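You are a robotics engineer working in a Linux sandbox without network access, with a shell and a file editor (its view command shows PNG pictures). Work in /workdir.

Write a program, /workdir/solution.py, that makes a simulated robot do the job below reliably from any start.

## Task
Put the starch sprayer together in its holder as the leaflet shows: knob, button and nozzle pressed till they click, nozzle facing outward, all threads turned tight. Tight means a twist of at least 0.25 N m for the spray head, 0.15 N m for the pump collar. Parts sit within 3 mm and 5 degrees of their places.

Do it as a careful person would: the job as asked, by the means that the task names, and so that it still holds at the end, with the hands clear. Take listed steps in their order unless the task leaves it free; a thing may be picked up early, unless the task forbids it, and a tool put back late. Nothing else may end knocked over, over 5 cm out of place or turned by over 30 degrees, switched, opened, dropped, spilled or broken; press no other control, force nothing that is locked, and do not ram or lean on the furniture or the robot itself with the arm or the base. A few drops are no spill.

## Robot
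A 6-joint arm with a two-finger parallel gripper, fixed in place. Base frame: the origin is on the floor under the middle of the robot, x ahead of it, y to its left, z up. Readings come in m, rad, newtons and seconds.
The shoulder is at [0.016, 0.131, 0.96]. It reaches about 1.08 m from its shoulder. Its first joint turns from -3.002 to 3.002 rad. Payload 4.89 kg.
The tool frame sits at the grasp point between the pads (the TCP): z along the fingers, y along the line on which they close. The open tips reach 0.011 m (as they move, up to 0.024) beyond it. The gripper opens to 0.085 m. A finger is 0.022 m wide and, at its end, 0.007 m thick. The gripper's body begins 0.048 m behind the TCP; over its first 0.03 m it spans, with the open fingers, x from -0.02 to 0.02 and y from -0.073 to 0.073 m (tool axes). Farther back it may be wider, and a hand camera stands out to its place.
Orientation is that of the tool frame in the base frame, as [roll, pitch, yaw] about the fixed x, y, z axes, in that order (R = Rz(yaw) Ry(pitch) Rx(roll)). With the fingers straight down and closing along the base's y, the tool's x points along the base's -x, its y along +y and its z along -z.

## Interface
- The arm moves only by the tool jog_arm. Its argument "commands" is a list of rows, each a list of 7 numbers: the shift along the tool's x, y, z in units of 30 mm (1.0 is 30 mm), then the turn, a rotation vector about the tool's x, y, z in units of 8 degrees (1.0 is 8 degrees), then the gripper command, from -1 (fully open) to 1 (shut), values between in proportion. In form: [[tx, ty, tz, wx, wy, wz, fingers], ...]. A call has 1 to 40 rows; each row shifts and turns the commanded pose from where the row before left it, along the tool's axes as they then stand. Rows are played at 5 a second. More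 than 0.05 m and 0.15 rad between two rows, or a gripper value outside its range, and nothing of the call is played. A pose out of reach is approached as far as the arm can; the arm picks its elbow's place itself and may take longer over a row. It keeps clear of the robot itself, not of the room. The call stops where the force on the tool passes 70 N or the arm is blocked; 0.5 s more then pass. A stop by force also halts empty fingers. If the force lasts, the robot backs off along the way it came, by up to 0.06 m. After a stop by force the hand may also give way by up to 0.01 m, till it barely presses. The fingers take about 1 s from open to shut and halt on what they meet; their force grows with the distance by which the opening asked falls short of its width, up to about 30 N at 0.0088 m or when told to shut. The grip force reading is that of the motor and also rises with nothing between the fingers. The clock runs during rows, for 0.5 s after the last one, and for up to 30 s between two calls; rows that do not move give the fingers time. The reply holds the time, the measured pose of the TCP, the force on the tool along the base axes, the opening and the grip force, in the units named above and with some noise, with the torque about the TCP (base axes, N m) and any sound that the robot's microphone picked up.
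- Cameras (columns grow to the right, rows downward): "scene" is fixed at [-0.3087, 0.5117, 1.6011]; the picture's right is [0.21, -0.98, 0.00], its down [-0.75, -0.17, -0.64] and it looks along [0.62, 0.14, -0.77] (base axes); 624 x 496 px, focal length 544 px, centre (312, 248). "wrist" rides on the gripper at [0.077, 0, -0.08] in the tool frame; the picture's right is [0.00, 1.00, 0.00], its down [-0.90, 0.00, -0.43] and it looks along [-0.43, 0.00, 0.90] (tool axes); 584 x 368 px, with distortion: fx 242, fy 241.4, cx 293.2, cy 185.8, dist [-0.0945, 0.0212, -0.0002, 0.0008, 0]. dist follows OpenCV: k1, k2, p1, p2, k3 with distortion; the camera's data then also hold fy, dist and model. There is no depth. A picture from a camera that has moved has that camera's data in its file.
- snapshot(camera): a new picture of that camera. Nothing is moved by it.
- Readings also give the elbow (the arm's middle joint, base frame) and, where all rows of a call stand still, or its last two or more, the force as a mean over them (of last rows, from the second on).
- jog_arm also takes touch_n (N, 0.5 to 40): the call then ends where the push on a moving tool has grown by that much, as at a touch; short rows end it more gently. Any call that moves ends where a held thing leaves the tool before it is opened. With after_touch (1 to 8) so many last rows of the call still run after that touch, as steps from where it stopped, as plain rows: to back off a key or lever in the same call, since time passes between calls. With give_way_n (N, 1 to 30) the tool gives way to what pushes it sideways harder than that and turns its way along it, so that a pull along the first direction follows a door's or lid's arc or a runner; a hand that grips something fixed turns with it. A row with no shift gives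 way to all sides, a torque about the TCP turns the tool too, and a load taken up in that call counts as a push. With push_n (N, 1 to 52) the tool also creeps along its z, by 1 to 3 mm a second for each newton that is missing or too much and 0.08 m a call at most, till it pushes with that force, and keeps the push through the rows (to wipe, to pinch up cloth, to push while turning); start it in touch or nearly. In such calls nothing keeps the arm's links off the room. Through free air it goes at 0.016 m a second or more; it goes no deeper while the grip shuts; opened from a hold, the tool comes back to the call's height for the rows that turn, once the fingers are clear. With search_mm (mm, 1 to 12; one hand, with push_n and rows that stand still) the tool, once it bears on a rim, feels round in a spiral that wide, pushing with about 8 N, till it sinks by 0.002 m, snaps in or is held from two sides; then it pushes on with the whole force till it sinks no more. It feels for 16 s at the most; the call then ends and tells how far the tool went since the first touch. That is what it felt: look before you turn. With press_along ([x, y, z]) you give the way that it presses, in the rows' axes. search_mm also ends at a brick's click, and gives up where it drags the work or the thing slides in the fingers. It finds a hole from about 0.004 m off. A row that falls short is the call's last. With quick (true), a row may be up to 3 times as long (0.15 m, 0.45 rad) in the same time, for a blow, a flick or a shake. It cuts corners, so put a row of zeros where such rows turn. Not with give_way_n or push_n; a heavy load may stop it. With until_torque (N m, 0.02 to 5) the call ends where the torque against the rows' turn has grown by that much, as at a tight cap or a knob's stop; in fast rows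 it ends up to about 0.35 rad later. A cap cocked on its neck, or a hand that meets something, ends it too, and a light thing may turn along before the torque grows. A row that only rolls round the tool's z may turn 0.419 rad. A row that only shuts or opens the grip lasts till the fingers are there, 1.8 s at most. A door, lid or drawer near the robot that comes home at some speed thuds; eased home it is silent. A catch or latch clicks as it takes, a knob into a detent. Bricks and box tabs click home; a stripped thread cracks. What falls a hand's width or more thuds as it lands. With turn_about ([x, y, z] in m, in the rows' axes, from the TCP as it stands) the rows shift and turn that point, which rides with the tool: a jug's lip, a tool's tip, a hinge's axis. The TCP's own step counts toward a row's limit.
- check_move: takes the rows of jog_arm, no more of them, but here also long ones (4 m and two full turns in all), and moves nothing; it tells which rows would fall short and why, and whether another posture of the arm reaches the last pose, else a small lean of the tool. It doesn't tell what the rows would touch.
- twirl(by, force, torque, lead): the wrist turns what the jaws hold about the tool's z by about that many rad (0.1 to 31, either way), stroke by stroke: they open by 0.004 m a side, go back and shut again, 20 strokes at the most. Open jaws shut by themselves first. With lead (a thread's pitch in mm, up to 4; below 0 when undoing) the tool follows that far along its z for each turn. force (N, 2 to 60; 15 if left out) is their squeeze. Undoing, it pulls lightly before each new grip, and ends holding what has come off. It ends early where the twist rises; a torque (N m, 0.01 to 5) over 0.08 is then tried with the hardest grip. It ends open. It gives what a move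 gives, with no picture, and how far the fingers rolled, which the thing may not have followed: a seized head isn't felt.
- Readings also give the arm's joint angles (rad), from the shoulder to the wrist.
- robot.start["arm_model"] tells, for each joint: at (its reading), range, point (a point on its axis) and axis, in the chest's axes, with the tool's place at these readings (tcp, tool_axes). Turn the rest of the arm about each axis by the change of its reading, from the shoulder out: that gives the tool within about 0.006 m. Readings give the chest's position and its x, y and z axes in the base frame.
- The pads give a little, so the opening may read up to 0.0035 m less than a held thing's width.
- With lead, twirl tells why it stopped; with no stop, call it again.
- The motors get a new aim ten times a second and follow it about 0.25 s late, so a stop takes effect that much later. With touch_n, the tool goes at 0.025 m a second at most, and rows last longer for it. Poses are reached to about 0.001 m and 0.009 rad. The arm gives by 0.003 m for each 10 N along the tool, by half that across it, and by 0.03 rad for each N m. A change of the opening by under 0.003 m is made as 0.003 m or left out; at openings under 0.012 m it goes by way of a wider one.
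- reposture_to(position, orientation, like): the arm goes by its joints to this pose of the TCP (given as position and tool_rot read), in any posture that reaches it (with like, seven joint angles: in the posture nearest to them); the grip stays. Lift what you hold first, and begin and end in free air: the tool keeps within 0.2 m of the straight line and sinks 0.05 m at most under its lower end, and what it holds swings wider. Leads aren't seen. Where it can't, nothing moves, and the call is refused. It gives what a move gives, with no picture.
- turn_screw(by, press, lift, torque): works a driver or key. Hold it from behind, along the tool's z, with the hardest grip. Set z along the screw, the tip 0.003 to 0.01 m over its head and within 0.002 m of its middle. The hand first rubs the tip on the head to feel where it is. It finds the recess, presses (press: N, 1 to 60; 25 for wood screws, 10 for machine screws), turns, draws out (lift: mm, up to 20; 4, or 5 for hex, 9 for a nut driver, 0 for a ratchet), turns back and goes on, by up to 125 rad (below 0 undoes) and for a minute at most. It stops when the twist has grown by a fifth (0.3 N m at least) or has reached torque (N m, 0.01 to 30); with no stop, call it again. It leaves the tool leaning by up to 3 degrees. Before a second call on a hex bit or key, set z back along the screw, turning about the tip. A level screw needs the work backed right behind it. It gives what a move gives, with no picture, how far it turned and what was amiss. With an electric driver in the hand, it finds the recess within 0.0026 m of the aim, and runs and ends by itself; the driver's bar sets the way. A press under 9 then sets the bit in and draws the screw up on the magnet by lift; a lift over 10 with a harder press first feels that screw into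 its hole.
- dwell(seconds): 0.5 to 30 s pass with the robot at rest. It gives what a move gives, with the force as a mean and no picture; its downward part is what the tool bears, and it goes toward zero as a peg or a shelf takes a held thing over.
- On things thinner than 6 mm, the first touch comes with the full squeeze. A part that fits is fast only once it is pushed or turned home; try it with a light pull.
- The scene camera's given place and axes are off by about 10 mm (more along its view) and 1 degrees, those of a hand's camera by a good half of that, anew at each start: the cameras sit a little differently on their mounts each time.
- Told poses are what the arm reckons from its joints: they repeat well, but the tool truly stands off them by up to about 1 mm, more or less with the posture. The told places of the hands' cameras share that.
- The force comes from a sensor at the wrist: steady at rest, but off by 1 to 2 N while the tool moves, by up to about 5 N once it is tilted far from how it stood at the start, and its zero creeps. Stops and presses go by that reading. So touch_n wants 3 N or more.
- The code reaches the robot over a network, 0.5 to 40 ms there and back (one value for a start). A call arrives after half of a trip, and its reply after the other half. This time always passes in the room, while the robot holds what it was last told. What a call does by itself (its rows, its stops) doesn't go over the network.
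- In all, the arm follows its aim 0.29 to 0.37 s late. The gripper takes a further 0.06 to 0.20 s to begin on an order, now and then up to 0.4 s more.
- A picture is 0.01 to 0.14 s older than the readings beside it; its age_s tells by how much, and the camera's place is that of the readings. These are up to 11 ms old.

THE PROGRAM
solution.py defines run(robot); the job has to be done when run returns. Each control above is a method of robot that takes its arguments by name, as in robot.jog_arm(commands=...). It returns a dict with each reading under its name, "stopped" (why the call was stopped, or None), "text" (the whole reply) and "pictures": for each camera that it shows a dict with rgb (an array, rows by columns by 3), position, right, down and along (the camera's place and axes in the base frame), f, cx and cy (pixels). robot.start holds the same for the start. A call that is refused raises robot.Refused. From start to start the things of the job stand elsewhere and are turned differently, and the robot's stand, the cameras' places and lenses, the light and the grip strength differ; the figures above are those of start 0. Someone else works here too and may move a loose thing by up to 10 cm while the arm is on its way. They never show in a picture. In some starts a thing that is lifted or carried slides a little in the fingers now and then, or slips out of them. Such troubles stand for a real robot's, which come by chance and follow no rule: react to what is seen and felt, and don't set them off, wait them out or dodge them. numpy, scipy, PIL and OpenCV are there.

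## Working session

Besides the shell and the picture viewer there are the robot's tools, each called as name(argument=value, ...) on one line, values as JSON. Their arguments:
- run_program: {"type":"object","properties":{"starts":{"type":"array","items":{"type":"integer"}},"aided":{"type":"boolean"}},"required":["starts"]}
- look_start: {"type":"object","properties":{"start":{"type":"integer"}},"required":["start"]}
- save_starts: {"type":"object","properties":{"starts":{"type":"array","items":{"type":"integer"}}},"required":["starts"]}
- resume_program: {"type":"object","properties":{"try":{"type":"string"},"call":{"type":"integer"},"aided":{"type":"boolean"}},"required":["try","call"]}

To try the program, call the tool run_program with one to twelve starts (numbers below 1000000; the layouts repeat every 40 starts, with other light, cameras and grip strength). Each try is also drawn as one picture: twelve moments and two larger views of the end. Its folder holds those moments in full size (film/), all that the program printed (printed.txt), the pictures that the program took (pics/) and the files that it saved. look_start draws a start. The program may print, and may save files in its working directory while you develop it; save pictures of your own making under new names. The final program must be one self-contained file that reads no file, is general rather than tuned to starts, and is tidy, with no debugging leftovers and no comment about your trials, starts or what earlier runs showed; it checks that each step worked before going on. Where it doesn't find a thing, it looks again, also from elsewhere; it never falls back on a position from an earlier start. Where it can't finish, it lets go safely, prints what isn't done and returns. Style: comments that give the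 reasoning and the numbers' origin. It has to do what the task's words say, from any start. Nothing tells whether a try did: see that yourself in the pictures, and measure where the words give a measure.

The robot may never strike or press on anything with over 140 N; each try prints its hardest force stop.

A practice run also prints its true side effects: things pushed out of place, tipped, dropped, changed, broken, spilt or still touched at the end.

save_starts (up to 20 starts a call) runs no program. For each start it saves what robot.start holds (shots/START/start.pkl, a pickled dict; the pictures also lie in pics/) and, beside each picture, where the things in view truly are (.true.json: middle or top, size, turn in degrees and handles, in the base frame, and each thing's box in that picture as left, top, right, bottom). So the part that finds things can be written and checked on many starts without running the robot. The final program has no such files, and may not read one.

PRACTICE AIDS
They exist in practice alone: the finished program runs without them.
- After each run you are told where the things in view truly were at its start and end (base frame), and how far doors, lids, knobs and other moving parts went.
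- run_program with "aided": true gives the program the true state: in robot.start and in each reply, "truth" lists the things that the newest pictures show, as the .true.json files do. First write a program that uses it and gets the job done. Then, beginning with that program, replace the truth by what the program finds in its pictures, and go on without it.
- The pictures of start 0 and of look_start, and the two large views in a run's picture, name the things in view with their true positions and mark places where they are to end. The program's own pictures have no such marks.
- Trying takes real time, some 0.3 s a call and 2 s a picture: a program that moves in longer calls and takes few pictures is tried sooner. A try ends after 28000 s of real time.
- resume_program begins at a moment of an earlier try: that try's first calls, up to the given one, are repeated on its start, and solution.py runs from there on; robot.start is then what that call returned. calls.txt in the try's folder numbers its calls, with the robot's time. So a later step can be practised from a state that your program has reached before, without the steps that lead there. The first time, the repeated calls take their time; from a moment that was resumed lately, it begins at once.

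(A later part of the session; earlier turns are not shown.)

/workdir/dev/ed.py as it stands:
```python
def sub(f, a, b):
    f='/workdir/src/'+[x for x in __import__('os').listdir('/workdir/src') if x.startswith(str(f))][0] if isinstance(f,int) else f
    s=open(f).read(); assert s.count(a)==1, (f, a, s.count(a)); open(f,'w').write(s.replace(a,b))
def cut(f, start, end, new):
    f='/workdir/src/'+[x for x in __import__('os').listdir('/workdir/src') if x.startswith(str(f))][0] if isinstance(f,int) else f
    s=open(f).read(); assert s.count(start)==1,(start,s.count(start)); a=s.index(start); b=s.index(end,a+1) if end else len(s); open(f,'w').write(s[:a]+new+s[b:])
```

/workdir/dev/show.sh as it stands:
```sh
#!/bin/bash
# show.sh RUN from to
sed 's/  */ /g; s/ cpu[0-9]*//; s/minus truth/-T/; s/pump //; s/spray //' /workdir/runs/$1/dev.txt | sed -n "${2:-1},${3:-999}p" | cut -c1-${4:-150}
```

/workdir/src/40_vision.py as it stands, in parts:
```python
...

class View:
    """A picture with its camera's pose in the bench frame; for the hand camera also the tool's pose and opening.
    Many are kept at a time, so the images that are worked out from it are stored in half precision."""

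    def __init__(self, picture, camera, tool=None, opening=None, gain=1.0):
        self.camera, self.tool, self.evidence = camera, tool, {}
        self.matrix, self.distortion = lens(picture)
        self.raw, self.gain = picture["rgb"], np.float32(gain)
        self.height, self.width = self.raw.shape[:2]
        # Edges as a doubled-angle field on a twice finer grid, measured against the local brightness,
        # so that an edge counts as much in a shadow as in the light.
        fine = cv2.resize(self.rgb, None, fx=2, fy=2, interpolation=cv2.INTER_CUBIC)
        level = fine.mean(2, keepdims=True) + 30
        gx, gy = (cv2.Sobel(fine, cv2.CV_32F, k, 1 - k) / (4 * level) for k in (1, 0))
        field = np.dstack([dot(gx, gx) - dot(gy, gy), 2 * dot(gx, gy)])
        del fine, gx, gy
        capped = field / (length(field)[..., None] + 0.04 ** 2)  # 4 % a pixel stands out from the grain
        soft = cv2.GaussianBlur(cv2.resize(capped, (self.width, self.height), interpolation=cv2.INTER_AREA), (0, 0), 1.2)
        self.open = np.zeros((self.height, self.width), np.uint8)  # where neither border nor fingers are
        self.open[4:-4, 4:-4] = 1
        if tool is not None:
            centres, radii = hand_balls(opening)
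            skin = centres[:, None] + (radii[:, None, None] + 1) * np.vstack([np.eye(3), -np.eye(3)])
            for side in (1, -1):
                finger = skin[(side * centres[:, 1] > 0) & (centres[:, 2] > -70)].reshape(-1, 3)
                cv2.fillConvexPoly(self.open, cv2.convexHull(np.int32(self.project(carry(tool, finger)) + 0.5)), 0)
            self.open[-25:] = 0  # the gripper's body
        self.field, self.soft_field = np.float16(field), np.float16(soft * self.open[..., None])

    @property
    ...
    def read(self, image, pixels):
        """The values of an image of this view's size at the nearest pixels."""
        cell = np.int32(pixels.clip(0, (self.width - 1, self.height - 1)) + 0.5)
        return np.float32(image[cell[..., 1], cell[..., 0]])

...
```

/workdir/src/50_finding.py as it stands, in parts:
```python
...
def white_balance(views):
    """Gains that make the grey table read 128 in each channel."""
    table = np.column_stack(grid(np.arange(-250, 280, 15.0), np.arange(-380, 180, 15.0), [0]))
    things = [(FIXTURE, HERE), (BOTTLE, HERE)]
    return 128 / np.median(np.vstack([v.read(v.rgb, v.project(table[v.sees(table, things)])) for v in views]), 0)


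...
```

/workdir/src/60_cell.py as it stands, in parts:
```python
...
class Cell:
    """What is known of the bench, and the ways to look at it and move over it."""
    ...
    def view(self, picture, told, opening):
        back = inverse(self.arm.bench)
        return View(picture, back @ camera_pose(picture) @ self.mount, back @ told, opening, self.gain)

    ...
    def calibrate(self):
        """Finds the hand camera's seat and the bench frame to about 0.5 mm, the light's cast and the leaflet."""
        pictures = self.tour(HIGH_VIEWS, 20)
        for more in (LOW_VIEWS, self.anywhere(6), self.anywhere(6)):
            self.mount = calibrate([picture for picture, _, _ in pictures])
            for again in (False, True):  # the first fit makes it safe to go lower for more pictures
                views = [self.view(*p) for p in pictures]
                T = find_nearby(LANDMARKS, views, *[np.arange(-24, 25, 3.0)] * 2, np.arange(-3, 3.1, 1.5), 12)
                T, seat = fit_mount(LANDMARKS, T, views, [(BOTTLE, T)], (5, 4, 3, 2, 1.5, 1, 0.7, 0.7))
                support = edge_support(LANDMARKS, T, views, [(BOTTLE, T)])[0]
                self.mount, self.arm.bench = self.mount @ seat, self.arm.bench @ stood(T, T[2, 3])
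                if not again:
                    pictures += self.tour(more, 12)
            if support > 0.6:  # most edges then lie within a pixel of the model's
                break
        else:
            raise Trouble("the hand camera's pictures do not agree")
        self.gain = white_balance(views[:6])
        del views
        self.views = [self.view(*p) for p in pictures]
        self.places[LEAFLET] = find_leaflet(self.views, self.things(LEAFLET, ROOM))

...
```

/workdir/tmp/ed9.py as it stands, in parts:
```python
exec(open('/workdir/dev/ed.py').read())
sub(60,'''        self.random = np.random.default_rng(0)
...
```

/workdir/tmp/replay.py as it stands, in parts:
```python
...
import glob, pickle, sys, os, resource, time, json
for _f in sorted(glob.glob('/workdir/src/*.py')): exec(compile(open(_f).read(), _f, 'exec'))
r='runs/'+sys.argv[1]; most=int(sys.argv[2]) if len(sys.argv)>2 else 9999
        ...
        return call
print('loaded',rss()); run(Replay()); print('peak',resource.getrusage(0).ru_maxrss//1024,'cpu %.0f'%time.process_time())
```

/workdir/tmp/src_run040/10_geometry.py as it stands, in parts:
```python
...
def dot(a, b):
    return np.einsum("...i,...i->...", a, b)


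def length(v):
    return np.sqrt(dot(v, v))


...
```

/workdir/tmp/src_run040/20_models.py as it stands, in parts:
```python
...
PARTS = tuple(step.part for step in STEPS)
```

```bash
cd /workdir; python - <<'EOF'
exec(open('dev/ed.py').read())
cut(40, '''        # Edges as a doubled-angle field on a twice finer grid''', '''        self.open = np.zeros''', '')
sub(40, '''        self.field, self.soft_field = np.float16(field), np.float16(soft * self.open[..., None])
''', '''        field = edge_field(self.rgb)
        capped = field / (length(field)[..., None] + 0.04 ** 2)  # 4 % a pixel stands out from the grain
        coarse = cv2.resize(capped, (self.width, self.height), interpolation=cv2.INTER_AREA)
        self.field = np.float16(field)
        self.soft_field = np.float16(cv2.GaussianBlur(coarse, (0, 0), 1.2) * self.open[..., None])
''')
sub(40, '''class View:
''', '''def edge_field(rgb):
    """Edges as a doubled-angle field on a twice finer grid, measured against the local brightness,
    so that an edge counts as much in a shadow as in the light."""
    fine = cv2.resize(rgb, None, fx=2, fy=2, interpolation=cv2.INTER_CUBIC)
    level = fine.mean(2, keepdims=True) + 30
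    gx, gy = (cv2.Sobel(fine, cv2.CV_32F, k, 1 - k) / (4 * level) for k in (1, 0))
    return np.dstack([dot(gx, gx) - dot(gy, gy), 2 * dot(gx, gy)])


class View:
''')
sub(60, '''        self.gain = white_balance(views[:6])
        del views
        self.views = [self.view(*p) for p in pictures]
''', '''        self.gain = white_balance(views[:6])
        self.views = [self.view(*p) for p in pictures]
''')
EOF
awk 'length>120' src/*.py; sed -n '/^def edge_field/,/def project/p' src/40_vision.py
cat > tmp/e21.py <<'EOF'
import sys,re
src=open('tmp/replay.py').read().replace("/workdir/src/*.py", sys.argv[3]+"/*.py")
src=src.replace("print('loaded'", """
_i=Cell.inspect
def _ins(j,p):
    _i(j,p); print(p.name, j.places[p][:3,3].round(2), (j.arm.bench[:3,3]).round(2), j.mount[:3,3].round(2), j.gain)
Cell.inspect=_ins
_t=Cell.take_stock
def _ts(j,*a,**k):
    _t(j,*a,**k); print([j.places[p][:2,3].round(1).tolist() for p in PARTS if p in j.places])
Cell.take_stock=_ts
print('loaded'""")
exec(src)
EOF
for s in tmp/src_run040 src; do OMP_NUM_THREADS=1 timeout 500 python tmp/e21.py 039_start422 100 $s; done
```

```text
def edge_field(rgb):
    """Edges as a doubled-angle field on a twice finer grid, measured against the local brightness,
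    so that an edge counts as much in a shadow as in the light."""
    fine = cv2.resize(rgb, None, fx=2, fy=2, interpolation=cv2.INTER_CUBIC)
    level = fine.mean(2, keepdims=True) + 30
    gx, gy = (cv2.Sobel(fine, cv2.CV_32F, k, 1 - k) / (4 * level) for k in (1, 0))
    return np.dstack([dot(gx, gx) - dot(gy, gy), 2 * dot(gx, gy)])


class View:
    """A picture with its camera's pose in the bench frame; for the hand camera also the tool's pose and opening.
    Many are kept at a time, so the images that are worked out from it are stored in half precision."""

    def __init__(self, picture, camera, tool=None, opening=None, gain=1.0):
        self.camera, self.tool, self.evidence = camera, tool, {}
        self.matrix, self.distortion = lens(picture)
        self.raw, self.gain = picture["rgb"], np.float32(gain)
        self.height, self.width = self.raw.shape[:2]
        self.open = np.zeros((self.height, self.width), np.uint8)  # where neither border nor fingers are
        self.open[4:-4, 4:-4] = 1
        if tool is not None:
            centres, radii = hand_balls(opening)
            skin = centres[:, None] + (radii[:, None, None] + 1) * np.vstack([np.eye(3), -np.eye(3)])
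            for side in (1, -1):
                finger = skin[(side * centres[:, 1] > 0) & (centres[:, 2] > -70)].reshape(-1, 3)
                cv2.fillConvexPoly(self.open, cv2.convexHull(np.int32(self.project(carry(tool, finger)) + 0.5)), 0)
            self.open[-25:] = 0  # the gripper's body
        field = edge_field(self.rgb)
        capped = field / (length(field)[..., None] + 0.04 ** 2)  # 4 % a pixel stands out from the grain
        coarse = cv2.resize(capped, (self.width, self.height), interpolation=cv2.INTER_AREA)
        self.field = np.float16(field)
        self.soft_field = np.float16(cv2.GaussianBlur(coarse, (0, 0), 1.2) * self.open[..., None])

    @property
    def rgb(self):
        """The picture with its grain smoothed and its cast taken out."""
        return cv2.GaussianBlur(np.float32(self.raw), (0, 0), 0.7) * self.gain

    @property
    def eye(self):
        return self.camera[:3, 3]

    def project(self, points):
loaded 103
call 0 find_the_bench  peak 211 now 115
call 23 calibrate  peak 249 now 249
[[-89.1, -26.9], [110.0, -85.2], [188.1, 81.2], [-216.9, 25.4], [-149.9, 119.6], [10.5, -118.6], [48.3, 123.7], [87.5, -11.6], [-12.1, 96.3]]
call 33  peak 384 now 384
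dip tube [-88.74 -26.59  -0.  ] [604.53 399.65 739.72] [-3.    0.44  9.96] [0.9021401  0.92029375 0.97609204]
call 55 pick dip tube peak 408 now 408
dip tube [-1.13  1.42 11.39] [604.53 399.65 739.72] [-3.    0.44  9.96] [0.9021401  0.92029375 0.97609204]
the dip tube is fitted
sealing ring [109.79 -85.25  13.  ] [604.53 399.65 739.72] [-3.    0.44  9.96] [0.9021401  0.92029375 0.97609204]
end/diverged at 100 peak 408 cpu 21
loaded 103
call 0 find_the_bench  peak 203 now 129
[[-89.1, -26.9], [110.0, -85.2], [188.1, 81.2], [-216.9, 25.4], [-149.9, 119.6], [10.5, -118.6], [48.3, 123.7], [87.5, -11.6], [-12.1, 96.3]]
call 33  peak 260 now 216
dip tube [-88.74 -26.59  -0.  ] [604.53 399.65 739.72] [-3.    0.44  9.96] [0.9024418  0.92027533 0.97621846]
call 50 pick dip tube peak 274 now 248
end/diverged at 54 peak 274 cpu 22
```

run_program(starts=[579,602,606,609,611,617,621,625,628,634,636,640], aided=true)

```text
start 579: the program ran to its end; ended at 1566 s after 767 calls; force stops 0; side effects: none; picture: runs/041_start579/film.png
truly, at the start (base frame, m): dip tube middle [0.204, 0.661, 0.791], turned -136.0 degrees; sealing ring middle [0.405, 0.625, 0.756], turned 0.0 degrees; pump barrel middle [0.102, 0.844, 0.785], turned -131.0 degrees; pump plunger middle [0.145, 0.83, 0.8], turned 0.0 degrees; spray head middle [0.443, 0.806, 0.765], turned 7.0 degrees; pump collar middle [0.465, 0.708, 0.749], turned 89.0 degrees; pump knob middle [0.329, 0.568, 0.75], turned 178.0 degrees; thumb button middle [0.392, 0.709, 0.749], turned 5.0 degrees; spray nozzle middle [0.216, 0.818, 0.75], turned 76.0 degrees; yellow lead middle [-0.205, 0.704, 0.743]; brown lead middle [-0.08, 0.703, 0.743]; yellow plug middle [-0.171, 0.776, 0.746], turned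 0.0 degrees; brown plug middle [-0.114, 0.776, 0.746], turned 0.0 degrees; yellow plug middle [-0.239, 0.776, 0.746], turned 0.0 degrees; brown plug middle [-0.046, 0.776, 0.746], turned 0.0 degrees
truly, at the end (base frame, m): spray head middle [0.29, 0.71, 0.867], turned 2.0 degrees; pump collar middle [0.295, 0.711, 0.889], turned 93.0 degrees; pump knob middle [0.295, 0.71, 0.919], turned -168.0 degrees; thumb button middle [0.245, 0.709, 0.87], turned 64.0 degrees; spray nozzle middle [0.355, 0.712, 0.883], turned 3.0 degrees; starch bottle middle [0.295, 0.711, 0.803], turned 0.0 degrees; leaflet middle [0.337, 1.0, 0.873], turned 4.0 degrees; blue plug middle [0.02, 0.776, 0.746], turned 0.0 degrees; brown plug middle [-0.046, 0.776, 0.746], turned 0.0 degrees; brown lead middle [-0.08, 0.703, 0.743]
the dip tube is fitted
the sealing ring is fitted
the spray head is not under the hand as expected
the spray head is fitted
the pump barrel catches 85 mm over its seat
the pump barrel is fitted
the pump plunger is fitted
the pump collar catches 24 mm over its seat
the pump collar is fitted
the pump knob is fitted
the thumb button is fitted
the spray nozzle is fitted
the sprayer is put together
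cpu 110 s, 767 calls, 108 pictures

start 602: the program ran to its end; ended at 984 s after 539 calls; force stops 0; side effects: none; picture: runs/041_start602/film.png
truly, at the start (base frame, m): dip tube middle [0.327, 0.737, 0.791], turned 86.0 degrees; sealing ring middle [0.355, 0.629, 0.756], turned 2.0 degrees; pump barrel middle [0.251, 0.604, 0.785], turned -55.0 degrees; pump plunger middle [0.095, 0.83, 0.8], turned 0.0 degrees; spray head middle [0.263, 0.843, 0.765], turned 18.0 degrees; pump collar middle [0.456, 0.704, 0.749], turned -3.0 degrees; pump knob middle [0.38, 0.547, 0.75], turned -62.0 degrees; thumb button middle [0.084, 0.635, 0.749], turned -50.0 degrees; spray nozzle middle [0.182, 0.579, 0.75], turned 3.0 degrees
truly, at the end (base frame, m): spray head middle [0.239, 0.71, 0.867], turned 0.0 degrees; pump collar middle [0.244, 0.711, 0.889], turned -4.0 degrees; pump knob middle [0.245, 0.711, 0.919], turned -46.0 degrees; thumb button middle [0.194, 0.71, 0.87], turned -139.0 degrees; spray nozzle middle [0.304, 0.711, 0.883], turned 1.0 degrees; starch bottle middle [0.244, 0.711, 0.803], turned 0.0 degrees; blue plug middle [-0.03, 0.776, 0.746], turned 0.0 degrees; leaflet middle [0.265, 1.029, 0.873], turned 0.0 degrees; brown plug middle [-0.096, 0.776, 0.746], turned 0.0 degrees; brown lead middle [-0.13, 0.703, 0.743]
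the dip tube is fitted
as it sits in the hand, the sealing ring can't be put there
the sealing ring is fitted
the spray head is fitted
the pump barrel is fitted
the pump plunger is fitted
the pump collar is fitted
the pump knob is fitted
the thumb button is fitted
the spray nozzle is fitted
the sprayer is put together
cpu 75 s, 539 calls, 84 pictures

start 606: the program ran to its end; ended at 954 s after 526 calls; force stops 0; side effects: none; picture: runs/041_start606/film.png
truly, at the start (base frame, m): dip tube middle [0.391, 0.3, 0.791], turned -102.0 degrees; sealing ring middle [0.66, 0.161, 0.756], turned -44.0 degrees; pump barrel middle [0.435, 0.467, 0.785], turned -7.0 degrees; pump plunger middle [0.619, 0.484, 0.8], turned -45.0 degrees; spray head middle [0.801, 0.298, 0.765], turned 104.0 degrees; pump collar middle [0.583, 0.094, 0.749], turned 0.0 degrees; pump knob middle [0.739, 0.199, 0.75], turned 31.0 degrees; thumb button middle [0.556, 0.231, 0.749], turned -64.0 degrees; spray nozzle middle [0.778, 0.159, 0.75], turned -166.0 degrees; starch bottle middle [0.64, 0.293, 0.803], turned -45.0 degrees; blue plug middle [0.492, 0.534, 0.746], turned -45.0 degrees; leaflet middle [0.84, 0.524, 0.873], turned -46.0 degrees
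truly, at the end (base frame, m): spray head middle [0.637, 0.298, 0.867], turned -44.0 degrees; pump collar middle [0.641, 0.294, 0.889], turned 2.0 degrees; pump knob middle [0.641, 0.293, 0.919], turned 43.0 degrees; thumb button middle [0.605, 0.328, 0.87], turned -49.0 degrees; spray nozzle middle [0.684, 0.253, 0.883], turned -42.0 degrees; starch bottle middle [0.641, 0.294, 0.803], turned -45.0 degrees; blue plug middle [0.492, 0.534, 0.746], turned -45.0 degrees; leaflet middle [0.84, 0.524, 0.873], turned -46.0 degrees; brown plug middle [0.445, 0.581, 0.746], turned -45.0 degrees; brown lead middle [0.37, 0.554, 0.743]
the dip tube is fitted
the sealing ring is fitted
the spray head is fitted
the pump barrel is fitted
the pump plunger is fitted
the pump collar is fitted
the pump knob is fitted
the thumb button is fitted
the spray nozzle is not where it was thought to be
the spray nozzle is fitted
the sprayer is put together
cpu 69 s, 526 calls, 81 pictures

start 609: the program ran to its end; ended at 952 s after 493 calls; force stops 0; side effects: none; picture: runs/041_start609/film.png
truly, at the start (base frame, m): dip tube middle [0.049, 0.857, 0.791], turned -177.0 degrees; sealing ring middle [0.355, 0.625, 0.756], turned 0.0 degrees; pump barrel middle [0.273, 0.836, 0.785], turned -53.0 degrees; pump plunger middle [0.095, 0.83, 0.8], turned 0.0 degrees; spray head middle [0.39, 0.767, 0.765], turned -7.0 degrees; pump collar middle [0.187, 0.816, 0.749], turned -1.0 degrees; pump knob middle [0.309, 0.52, 0.75], turned 72.0 degrees; thumb button middle [0.195, 0.886, 0.749], turned -37.0 degrees; spray nozzle middle [0.144, 0.604, 0.75], turned 128.0 degrees
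truly, at the end (base frame, m): spray head middle [0.24, 0.71, 0.867], turned 2.0 degrees; pump collar middle [0.245, 0.71, 0.889], turned -32.0 degrees; pump knob middle [0.245, 0.711, 0.919], turned 87.0 degrees; thumb button middle [0.195, 0.709, 0.87], turned -38.0 degrees; spray nozzle middle [0.305, 0.712, 0.883], turned 2.0 degrees; starch bottle middle [0.245, 0.71, 0.803], turned 1.0 degrees; blue plug middle [-0.03, 0.776, 0.746], turned 0.0 degrees; leaflet middle [0.265, 1.029, 0.873], turned 0.0 degrees; brown plug middle [-0.096, 0.776, 0.746], turned 0.0 degrees; brown lead middle [-0.13, 0.703, 0.743]
the dip tube is fitted
the sealing ring is fitted
the spray head is fitted
the pump barrel is fitted
the pump plunger is fitted
the pump collar is fitted
the pump knob is fitted
the thumb button is fitted
the spray nozzle is fitted
the sprayer is put together
cpu 66 s, 493 calls, 72 pictures

start 611: the program ran to its end; ended at 971 s after 516 calls; force stops 0; side effects: none; picture: runs/041_start611/film.png
truly, at the start (base frame, m): dip tube middle [0.154, 0.538, 0.791], turned 38.0 degrees; sealing ring middle [0.355, 0.675, 0.756], turned 0.0 degrees; pump barrel middle [0.024, 0.905, 0.785], turned 84.0 degrees; pump plunger middle [0.095, 0.88, 0.8], turned 0.0 degrees; spray head middle [0.443, 0.777, 0.765], turned -150.0 degrees; pump collar middle [0.275, 0.62, 0.749], turned -97.0 degrees; pump knob middle [0.377, 0.528, 0.75], turned -145.0 degrees; thumb button middle [0.136, 0.659, 0.749], turned -99.0 degrees; spray nozzle middle [0.155, 0.608, 0.75], turned -140.0 degrees; brown lead middle [-0.13, 0.753, 0.743]; blue plug middle [-0.03, 0.826, 0.746], turned 0.0 degrees; brown plug middle [-0.096, 0.826,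 0.746], turned 0.0 degrees; brown plug middle [-0.164, 0.826, 0.746], turned 0.0 degrees; starch bottle middle [0.245, 0.76, 0.803], turned 0.0 degrees; yellow lead middle [-0.255, 0.754, 0.743]; yellow plug middle [-0.221, 0.826, 0.746], turned 0.0 degrees
truly, at the end (base frame, m): spray head middle [0.239, 0.761, 0.867], turned -2.0 degrees; pump collar middle [0.245, 0.761, 0.889], turned -117.0 degrees; pump knob middle [0.244, 0.761, 0.919], turned -130.0 degrees; thumb button middle [0.195, 0.762, 0.87], turned -69.0 degrees; spray nozzle middle [0.305, 0.759, 0.883], turned -3.0 degrees; starch bottle middle [0.245, 0.761, 0.803], turned 0.0 degrees; blue plug middle [-0.03, 0.826, 0.746], turned 0.0 degrees; leaflet middle [0.26, 1.062, 0.873], turned 3.0 degrees; brown plug middle [-0.096, 0.826, 0.746], turned 0.0 degrees; brown lead middle [-0.13, 0.753, 0.743]
the dip tube is fitted
the sealing ring is fitted
the spray head is fitted
the pump barrel is fitted
the pump plunger is fitted
the pump collar is not where it was thought to be
the pump collar is fitted
the pump knob is fitted
the thumb button is fitted
the spray nozzle is fitted
the sprayer is put together
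cpu 64 s, 516 calls, 79 pictures

start 617: the program ran to its end; ended at 873 s after 489 calls; force stops 0; side effects: none; picture: runs/041_start617/film.png
truly, at the start (base frame, m): dip tube middle [0.169, 0.538, 0.791], turned -112.0 degrees; sealing ring middle [0.305, 0.625, 0.756], turned 0.0 degrees; pump barrel middle [0.235, 0.814, 0.785], turned -152.0 degrees; pump plunger middle [0.045, 0.83, 0.8], turned 0.0 degrees; spray head middle [0.33, 0.798, 0.765], turned 83.0 degrees; pump collar middle [0.408, 0.67, 0.749], turned 145.0 degrees; pump knob middle [0.058, 0.592, 0.75], turned 52.0 degrees; thumb button middle [0.243, 0.54, 0.749], turned -134.0 degrees; spray nozzle middle [0.228, 0.598, 0.75], turned 40.0 degrees
truly, at the end (base frame, m): spray head middle [0.189, 0.71, 0.867], turned 1.0 degrees; pump collar middle [0.194, 0.71, 0.889], turned 151.0 degrees; pump knob middle [0.195, 0.71, 0.919], turned 36.0 degrees; thumb button middle [0.144, 0.709, 0.87], turned 165.0 degrees; spray nozzle middle [0.254, 0.711, 0.883], turned 1.0 degrees; starch bottle middle [0.194, 0.71, 0.803], turned 1.0 degrees; blue plug middle [-0.08, 0.776, 0.746], turned 0.0 degrees; leaflet middle [0.176, 1.022, 0.873], turned 0.0 degrees; brown plug middle [-0.146, 0.776, 0.746], turned 0.0 degrees; brown lead middle [-0.18, 0.703, 0.743]
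the dip tube is fitted
the sealing ring is fitted
the spray head is fitted
the pump barrel is fitted
the pump plunger is fitted
the pump collar is fitted
the pump knob is fitted
the thumb button is fitted
the spray nozzle is fitted
the sprayer is put together
cpu 63 s, 489 calls, 72 pictures

start 621: the program ran to its end; ended at 967 s after 494 calls; force stops 0; side effects: none; picture: runs/041_start621/film.png
truly, at the start (base frame, m): dip tube middle [0.065, 0.924, 0.791], turned 113.0 degrees; sealing ring middle [0.255, 0.672, 0.756], turned -1.0 degrees; pump barrel middle [0.246, 0.785, 0.785], turned 144.0 degrees; pump plunger middle [-0.005, 0.88, 0.8], turned 0.0 degrees; spray head middle [0.366, 0.65, 0.765], turned -138.0 degrees; pump collar middle [0.175, 0.62, 0.749], turned 25.0 degrees; pump knob middle [0.271, 0.844, 0.75], turned -166.0 degrees; thumb button middle [0.225, 0.937, 0.749], turned -103.0 degrees; spray nozzle middle [0.356, 0.767, 0.75], turned 0.0 degrees
truly, at the end (base frame, m): spray head middle [0.139, 0.76, 0.867], turned 1.0 degrees; pump collar middle [0.145, 0.76, 0.889], turned 7.0 degrees; pump knob middle [0.144, 0.76, 0.919], turned -166.0 degrees; thumb button middle [0.095, 0.759, 0.87], turned -178.0 degrees; spray nozzle middle [0.204, 0.761, 0.883], turned -1.0 degrees; starch bottle middle [0.145, 0.76, 0.803], turned 1.0 degrees; blue plug middle [-0.13, 0.826, 0.746], turned 0.0 degrees; leaflet middle [0.165, 1.079, 0.873], turned 0.0 degrees; brown plug middle [-0.196, 0.826, 0.746], turned 0.0 degrees; brown lead middle [-0.23, 0.753, 0.743]
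the dip tube is fitted
the sealing ring is fitted
the spray head is fitted
the pump barrel is fitted
the pump plunger is fitted
the pump collar is fitted
the pump knob is fitted
the thumb button is fitted
the spray nozzle is fitted
the sprayer is put together
cpu 69 s, 494 calls, 72 pictures

start 625: the program ran to its end; ended at 1202 s after 651 calls; force stops 0; side effects: none; picture: runs/041_start625/film.png
truly, at the start (base frame, m): dip tube middle [0.524, 0.479, 0.791], turned -12.0 degrees; sealing ring middle [0.658, 0.156, 0.756], turned -45.0 degrees; pump barrel middle [0.476, 0.236, 0.785], turned 149.0 degrees; pump plunger middle [0.619, 0.485, 0.8], turned -45.0 degrees; spray head middle [0.785, 0.337, 0.765], turned 149.0 degrees; pump collar middle [0.891, 0.235, 0.749], turned 107.0 degrees; pump knob middle [0.534, 0.144, 0.75], turned -72.0 degrees; thumb button middle [0.601, 0.581, 0.749], turned -15.0 degrees; spray nozzle middle [0.711, 0.463, 0.75], turned 104.0 degrees; starch bottle middle [0.64, 0.294, 0.803], turned -45.0 degrees
truly, at the end (base frame, m): spray head middle [0.636, 0.298, 0.867], turned -43.0 degrees; pump collar middle [0.64, 0.295, 0.889], turned 96.0 degrees; pump knob middle [0.64, 0.294, 0.919], turned -58.0 degrees; thumb button middle [0.603, 0.328, 0.87], turned -15.0 degrees; spray nozzle middle [0.684, 0.254, 0.883], turned -41.0 degrees; starch bottle middle [0.64, 0.295, 0.803], turned -45.0 degrees; blue plug middle [0.492, 0.535, 0.746], turned -45.0 degrees; leaflet middle [0.879, 0.505, 0.873], turned -45.0 degrees; brown plug middle [0.445, 0.581, 0.746], turned -45.0 degrees; brown lead middle [0.37, 0.554, 0.743]
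the dip tube is fitted
the sealing ring is fitted
the spray head is not under the hand as expected
the spray head is fitted
the pump barrel is fitted
the pump plunger is fitted
the pump collar is fitted
the pump knob is fitted
the thumb button is fitted
the spray nozzle left the fingers
moving the spray nozzle to a free spot
moving the spray nozzle to a free spot
the spray nozzle is fitted
the sprayer is put together
cpu 104 s, 651 calls, 102 pictures

start 628: the program ran to its end; ended at 941 s after 498 calls; force stops 0; side effects: none; picture: runs/041_start628/film.png
truly, at the start (base frame, m): dip tube middle [0.222, 0.458, 0.791], turned -118.0 degrees; sealing ring middle [0.305, 0.575, 0.756], turned 0.0 degrees; pump barrel middle [0.342, 0.492, 0.785], turned -65.0 degrees; pump plunger middle [0.045, 0.78, 0.8], turned 0.0 degrees; spray head middle [0.188, 0.78, 0.765], turned -23.0 degrees; pump collar middle [0.413, 0.707, 0.749], turned -96.0 degrees; pump knob middle [0.341, 0.643, 0.75], turned 150.0 degrees; thumb button middle [0.025, 0.86, 0.749], turned -100.0 degrees; spray nozzle middle [0.166, 0.523, 0.75], turned -73.0 degrees; starch bottle middle [0.195, 0.66, 0.803], turned 0.0 degrees; blue plug middle [-0.08, 0.726, 0.746], turned 0.0 degrees; brown lead middle [-0.18, 0.653, 0.743]
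truly, at the end (base frame, m): spray head middle [0.189, 0.659, 0.867], turned 0.0 degrees; pump collar middle [0.195, 0.659, 0.889], turned -94.0 degrees; pump knob middle [0.194, 0.66, 0.919], turned 164.0 degrees; thumb button middle [0.145, 0.66, 0.87], turned -175.0 degrees; spray nozzle middle [0.255, 0.659, 0.883], turned 0.0 degrees; starch bottle middle [0.195, 0.659, 0.803], turned 1.0 degrees; blue plug middle [-0.08, 0.726, 0.746], turned 0.0 degrees; leaflet middle [0.215, 0.979, 0.873], turned 0.0 degrees; brown plug middle [-0.146, 0.726, 0.746], turned 0.0 degrees; brown lead middle [-0.18, 0.653, 0.743]
the dip tube is fitted
the sealing ring is fitted
the spray head is fitted
the pump barrel is fitted
the pump plunger is fitted
the pump collar is fitted
the pump knob is fitted
the thumb button is fitted
the spray nozzle is fitted
the sprayer is put together
cpu 65 s, 498 calls, 74 pictures

start 634: the program ran to its end; ended at 967 s after 537 calls; force stops 0; side effects: none; picture: runs/041_start634/film.png
truly, at the start (base frame, m): dip tube middle [0.223, 0.506, 0.791], turned -137.0 degrees; sealing ring middle [0.355, 0.625, 0.756], turned 0.0 degrees; pump barrel middle [0.269, 0.613, 0.785], turned -78.0 degrees; pump plunger middle [0.095, 0.83, 0.8], turned 0.0 degrees; spray head middle [0.221, 0.848, 0.765], turned -3.0 degrees; pump collar middle [0.34, 0.779, 0.749], turned 51.0 degrees; pump knob middle [0.454, 0.8, 0.75], turned -165.0 degrees; thumb button middle [0.167, 0.548, 0.749], turned -86.0 degrees; spray nozzle middle [0.493, 0.594, 0.75], turned 98.0 degrees
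truly, at the end (base frame, m): spray head middle [0.24, 0.71, 0.867], turned 1.0 degrees; pump collar middle [0.245, 0.71, 0.889], turned 36.0 degrees; pump knob middle [0.244, 0.71, 0.919], turned -150.0 degrees; thumb button middle [0.195, 0.709, 0.87], turned -71.0 degrees; spray nozzle middle [0.305, 0.71, 0.883], turned -3.0 degrees; starch bottle middle [0.245, 0.71, 0.803], turned 1.0 degrees; blue plug middle [-0.03, 0.776, 0.746], turned 0.0 degrees; leaflet middle [0.254, 1.021, 0.873], turned 1.0 degrees; brown plug middle [-0.096, 0.776, 0.746], turned 0.0 degrees; brown lead middle [-0.13, 0.703, 0.743]
the dip tube is fitted
the sealing ring left the fingers
the sealing ring is fitted
the spray head is fitted
the pump barrel is fitted
the pump plunger is fitted
the pump collar is fitted
the pump knob is fitted
the thumb button is fitted
the spray nozzle is fitted
the sprayer is put together
cpu 78 s, 537 calls, 82 pictures

start 636: the program ran to its end; ended at 940 s after 510 calls; force stops 0; side effects: none; picture: runs/041_start636/film.png
truly, at the start (base frame, m): dip tube middle [0.316, 0.652, 0.791], turned -95.0 degrees; sealing ring middle [0.355, 0.525, 0.756], turned 0.0 degrees; pump barrel middle [0.29, 0.439, 0.785], turned 26.0 degrees; pump plunger middle [0.095, 0.73, 0.8], turned 0.0 degrees; spray head middle [0.275, 0.743, 0.765], turned 168.0 degrees; pump collar middle [0.381, 0.64, 0.749], turned 179.0 degrees; pump knob middle [0.447, 0.601, 0.75], turned -133.0 degrees; thumb button middle [0.352, 0.58, 0.749], turned -27.0 degrees; spray nozzle middle [0.247, 0.49, 0.75], turned 37.0 degrees; starch bottle middle [0.245, 0.61, 0.803], turned 0.0 degrees; blue plug middle [-0.03, 0.676, 0.746], turned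 0.0 degrees
truly, at the end (base frame, m): spray head middle [0.239, 0.61, 0.867], turned -1.0 degrees; pump collar middle [0.245, 0.61, 0.889], turned 166.0 degrees; pump knob middle [0.245, 0.61, 0.919], turned -122.0 degrees; thumb button middle [0.195, 0.611, 0.87], turned 60.0 degrees; spray nozzle middle [0.304, 0.609, 0.883], turned 1.0 degrees; starch bottle middle [0.245, 0.61, 0.803], turned -1.0 degrees; blue plug middle [-0.03, 0.676, 0.746], turned 0.0 degrees; leaflet middle [0.261, 0.909, 0.873], turned -1.0 degrees; brown plug middle [-0.096, 0.676, 0.746], turned 0.0 degrees; brown lead middle [-0.13, 0.603, 0.743]
the dip tube is fitted
the sealing ring is fitted
the spray head is fitted
the pump barrel is fitted
the pump plunger is fitted
the pump collar is fitted
the pump knob is fitted
the thumb button is fitted
the spray nozzle is fitted
the sprayer is put together
cpu 65 s, 510 calls, 74 pictures

start 640: the program ran to its end; ended at 892 s after 484 calls; force stops 0; side effects: none; picture: runs/041_start640/film.png
truly, at the start (base frame, m): dip tube middle [0.217, 0.594, 0.791], turned -116.0 degrees; sealing ring middle [0.305, 0.675, 0.756], turned 0.0 degrees; pump barrel middle [0.14, 0.903, 0.785], turned 106.0 degrees; pump plunger middle [0.045, 0.88, 0.8], turned 0.0 degrees; spray head middle [0.256, 0.886, 0.765], turned -10.0 degrees; pump collar middle [0.39, 0.767, 0.749], turned 13.0 degrees; pump knob middle [0.41, 0.641, 0.75], turned -19.0 degrees; thumb button middle [0.112, 0.564, 0.749], turned -69.0 degrees; spray nozzle middle [0.325, 0.787, 0.75], turned 32.0 degrees; starch bottle middle [0.195, 0.76, 0.803], turned 0.0 degrees
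truly, at the end (base frame, m): spray head middle [0.189, 0.76, 0.867], turned 0.0 degrees; pump collar middle [0.195, 0.76, 0.889], turned 10.0 degrees; pump knob middle [0.195, 0.76, 0.919], turned -6.0 degrees; thumb button middle [0.145, 0.761, 0.87], turned -70.0 degrees; spray nozzle middle [0.255, 0.76, 0.883], turned -1.0 degrees; starch bottle middle [0.195, 0.76, 0.803], turned 0.0 degrees; blue plug middle [-0.08, 0.826, 0.746], turned 0.0 degrees; leaflet middle [0.188, 1.061, 0.873], turned 2.0 degrees; brown plug middle [-0.146, 0.826, 0.746], turned 0.0 degrees; brown lead middle [-0.18, 0.753, 0.743]
the dip tube is fitted
the sealing ring is fitted
the spray head is fitted
the pump barrel is fitted
the pump plunger is fitted
the pump collar is fitted
the pump knob is fitted
the thumb button is fitted
the spray nozzle is fitted
the sprayer is put together
cpu 66 s, 484 calls, 72 pictures
```

```bash
cd /workdir; dev/show.sh 041_start579 1 200 140 | sed -n '/inspect barrel/,/inspect knob/p' | grep -v "held\|insert$" | head -70; dev/show.sh 041_start602 14 24 150
```

```text
[251 446s] inspect barrel -193.3 134.4 0.0 0.0 -0.0 147.3 q 0.24 | -T [-0.9 0.3 0.3] tilt 0/0 yaw 147/-131
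[251 446s] pick barrel tilt 0 cost 2.2 open 48 w 30
[259 457s] approach True [ 0.3 0.1 -0.6] F [-0.1 0.3 0.2]
[269 470s] grip change [-0.1 0.1 0. ] [ 0. -0. -0.] | -T [ 0.6 0.1 -0.6] tilt 0/1 yaw -15/-146
[274 478s] approach False [-0. 0.1 80.5] F [0.7 1.3 1. ] part [ -0.2 -0.7 147. ]
 feel 4 17s [ 1.4 0.2 -1.2] 
[279 500s] approach False [-0. 0.5 79.7] F [0.1 1.4 0.7] part [-1.000e-01 -8.000e-01 1.462e+02]
 feel 6 18s [-4.5 3. -0.5] 
[284 522s] approach False [ 0.2 0.2 79. ] F [0.6 0.8 1.6] part [-1.000e-01 -3.000e-01 1.455e+02]
 feel 4 17s [ 1.2 -0.5 -0.3] 
[289 544s] approach False [-0. 0.1 78.5] F [0.5 0.7 0.1] part [ 0.2 -0.7 145. ]
 feel 4 17s [ 1.2 0.6 -0.6] 
[291 562s] lower False part [ 0.5 -0.6 145.5]
[294 565s] grip change [-0.7 0. -0. ] [0. 0. 0.] | -T [ 1.6 2.2 -3. ] tilt 0/4 yaw -15/-150
[299 572s] approach False [-0.7 0.4 83. ] F [0. 0.8 0.7] part [ -0.5 -0.3 149.5]
 feel 4 17s [-1.6 0.8 0. ] 
[304 594s] approach False [ 0.1 -0.6 82.9] F [0.2 0.5 0.9] part [ 0. -1.5 149.4]
 feel 6 17s [-4.4 0.9 0.1] 
[309 616s] approach False [-0.5 0.7 82.4] F [0.3 0.4 0.7] part [ -0.5 0.4 148.9]
 feel 4 17s [-1.2 -0.1 -0.3] 
[314 638s] approach False [ 0.8 0.2 81.9] F [0.6 0.5 0.9] part [ 8.000e-01 -1.000e-01 1.484e+02]
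 feel 4 17s [-2.3 1.3 -0.4] 
[316 656s] lower False part [-1.00e+00 -1.00e-01 1.49e+02]
[317 657s] insert TROUBLE the barrel catches 85 mm over its seat
[317 657s] recover
[317 657s] put_down
[321 663s] grip change [-0.1 0.1 0. ] [0. 0. 0.] | -T [ 6.4 2.8 -4.7] tilt 0/10 yaw -40/179
[324 666s] approach True [-0.3 0. 0.1] F [0.3 0.1 0. ] part [ 59.2 -289.9 -0.9]
[345 695s] stock 6 barrel:48,-296,0/0
[362 724s] inspect barrel 47.6 -295.7 0.0 0.0 0.0 26.1 q 0.39 | -T [-0.6 0.4 0.3] tilt 0/0 yaw 26/175
[362 724s] pick barrel tilt 0 cost 2.5 open 48 w 30
[370 737s] approach True [0.1 0.1 0.7] F [0.2 0.4 0.6]
[378 748s] grip change [-0.2 -0. -0. ] [ 0. 0. -0.] | -T [-0.3 0.6 -0.1] tilt 0/0 yaw 15/-170
[387 774s] approach True [ 0.1 0.4 -0. ] F [0.2 0.3 0.5] part [ 0.2 -0. 66.5]
[387 774s] lower True part [ 0.2 -0. 66.5]
[397 786s] bottle 0.8 -0.8 -0.2 -0.0 0.0 -1.8 true [ 1.5 -1.1 63.2] head 0.8 -0.8 101.8 0.4 0.2 0.9
[397 786s] inspect barrel 0.1 -2.2 63.9 -0.3 0.4 0.0 q 0.42 | -T [ 0. -0.9 -0.8] tilt 1/0 yaw -0/-173
[407 800s] inspect plunger -149.7 119.5 6.0 0.0 0.0 -0.0 q 0.30 | -T [-0.3 -0.5 -0.1] tilt 0/0 yaw -0/-0
[407 800s] pick plunger tilt 0 cost 1.1 open 27 w 9
[414 810s] approach True [ 0.3 -0.9 -0.5] F [0.4 0.4 0.4]
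[420 818s] grip change [0.1 0.1 0. ] [-0. -0. -0.] | -T [ 0. -0.2 -0.3] tilt 0/0 yaw -15/-15
[429 844s] approach True [-0.1 -0.6 1.2] F [0.3 0.4 1. ] part [ 1.3 -2.3 70. ]
[429 844s] lower True part [ 1.3 -2.3 70. ]
[439 856s] bottle 0.7 -1.0 -0.1 -0.1 0.0 -1.6 true [ 1.5 -1.1 63.2] head 0.7 -1.0 101.9 0.3 0.2 1.1
[439 856s] inspect plunger 0.6 -1.3 69.8 0.6 0.5 -0.0 q 0.27 | -T [-0.4 0.2 -0.3] tilt 1/0 yaw 0/-15
[450 876s] inspect collar 170.0 -2.5 -0.0 -0.0 0.0 81.1 q 0.38 | -T [-0.5 -0.3 -0. ] tilt 0/0 yaw 81/89
[450 876s] pick collar tilt 0 cost 2.5 open 58 w 40
[458 889s] approach True [-0.4 0.2 -0.5] F [0.1 0.3 0.2]
[466 900s] grip change [0.3 0.1 0. ] [-0. -0. 0.] | -T [-0.7 -0.2 -0.8] tilt 0/0 yaw 15/104
[472 913s] approach False [0.7 0.2 7.3] F [0.9 0.2 0.7] part [ 2.1 -2.3 152.2]
 feel 4 17s [ 0.9 -0.1 0. ] 
[477 935s] approach False [-0.4 0. 7. ] F [0.1 0.2 0.8] part [ 1.1 -2.2 151.9]
 feel 6 17s [ 3.6 -3.8 0.4] 
[482 957s] approach False [-0.4 0.5 6.6] F [0.3 0.1 0.3] part [ 1.2 -1.8 151.5]
 feel 4 17s [ 0.5 0.3 -0.4] 
[487 979s] approach False [-0. -0.4 6.5] F [ 0.3 -0. 1.2] part [ 1.6 -2.8 151.4]
 feel 4 17s [-2.8 -1.2 -0.1] 
[489 997s] lower False part [ -1.9 -4.2 153. ]
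[493 1000s] grip change [-0.4 0. -0. ] [ 0. -0. -0.] | -T [-0.6 -0.2 -0.4] tilt 0/6 yaw 15/103
[499 1011s] approach False [ 0.1 -0.1 17.4] F [0. 0.2 1.1] part [ 1.6 -2.5 162.3]
 feel 4 17s [-0.9 1. -0.1] 
[504 1033s] approach False [ 0.5 -0.3 17.5] F [0. 0.1 0.8] part [ 2. -2.6 162.4]
 feel 6 17s [-4.6 1.7 0.4] 
[509 1055s] approach False [ 0.5 -0.4 17.5] F [0. 0.7 0.9] part [ 2. -2.5 162.4]
 feel 4 17s [ 0.6 -0.1 -0.3] 
[514 1077s] approach False [ 0.1 0.3 17.3] F [-0. -0.2 0.9] part [ 1.6 -2. 162.2]
 feel 4 17s [ 0.6 -0.2 -0.3] 
[516 1095s] lower False part [ 2.1 -2.7 163.5]
[517 1096s] insert TROUBLE the collar catches 24 mm over its seat
[517 1096s] recover
[89 144s] inspect dip tube 0.4 -1.2 11.9 -0.3 0.0 0.0 q 0.58 | -T [-1.2 0.2 -0. ] tilt 0/0 yaw 0/110
[100 162s] inspect sealing ring 110.9 -82.0 13.0 -0.0 0.0 -144.2 q 0.51 | -T [-0.6 -0.7 -0.4] tilt 0/0 yaw -144/2
[100 162s] pick sealing ring tilt 0 cost 5.6 open 23 w 12
[108 182s] approach True [0.1 0.3 0.1] F [-0.1 0.3 0.2]
[110 184s] held 11.2
[110 184s] insert
[116 190s] grip change [ 0.9 0.2 -1.6] [-0. 1.4 0. ] | -T [-0.2 0.3 1. ] tilt 1/0 yaw 15/15
[116 190s] insert TROUBLE as it sits in the hand, the sealing ring can't be put there
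[116 190s] recover
[116 190s] put_down
[120 198s] grip change [-0.3 -0. 0. ] [ 0. 0. -0.] | -T [-0.1 0.3 1.3] tilt 0/1 yaw 0/-0
```

```bash
cd /workdir; ls; cat build.sh; wc -l src/*; grep -n "3.5" src/80_job.py
```

```text
__pycache__
build.sh
dev
pics
runs
shots
solution.py
src
start0
tmp
#!/bin/bash
# build.sh [extra dev files]: solution.py = the sources, then any dev files
cd /workdir; cat src/*.py "$@" > solution.py; python -m py_compile solution.py && wc -l solution.py
   270 src/10_geometry.py
   121 src/20_models.py
   157 src/30_arm.py
   227 src/40_vision.py
   188 src/50_finding.py
   387 src/60_cell.py
   183 src/70_plans.py
   437 src/80_job.py
  1970 total
51:        if not -4.5 < arm.opening - grasp.width < 2:  # the pads give by up to 3.5 mm
302:        if self.press(step) < 3.5:
341:            if high < 3.5 and (part in self.fast or (borne or not (step.clicks or step.pitch)) and tilt < 7 * DEG):
342:                if part is not NOZZLE or abs(turn) < 3.5 * DEG:  # of the 5 allowed; the rest is for the pictures
```

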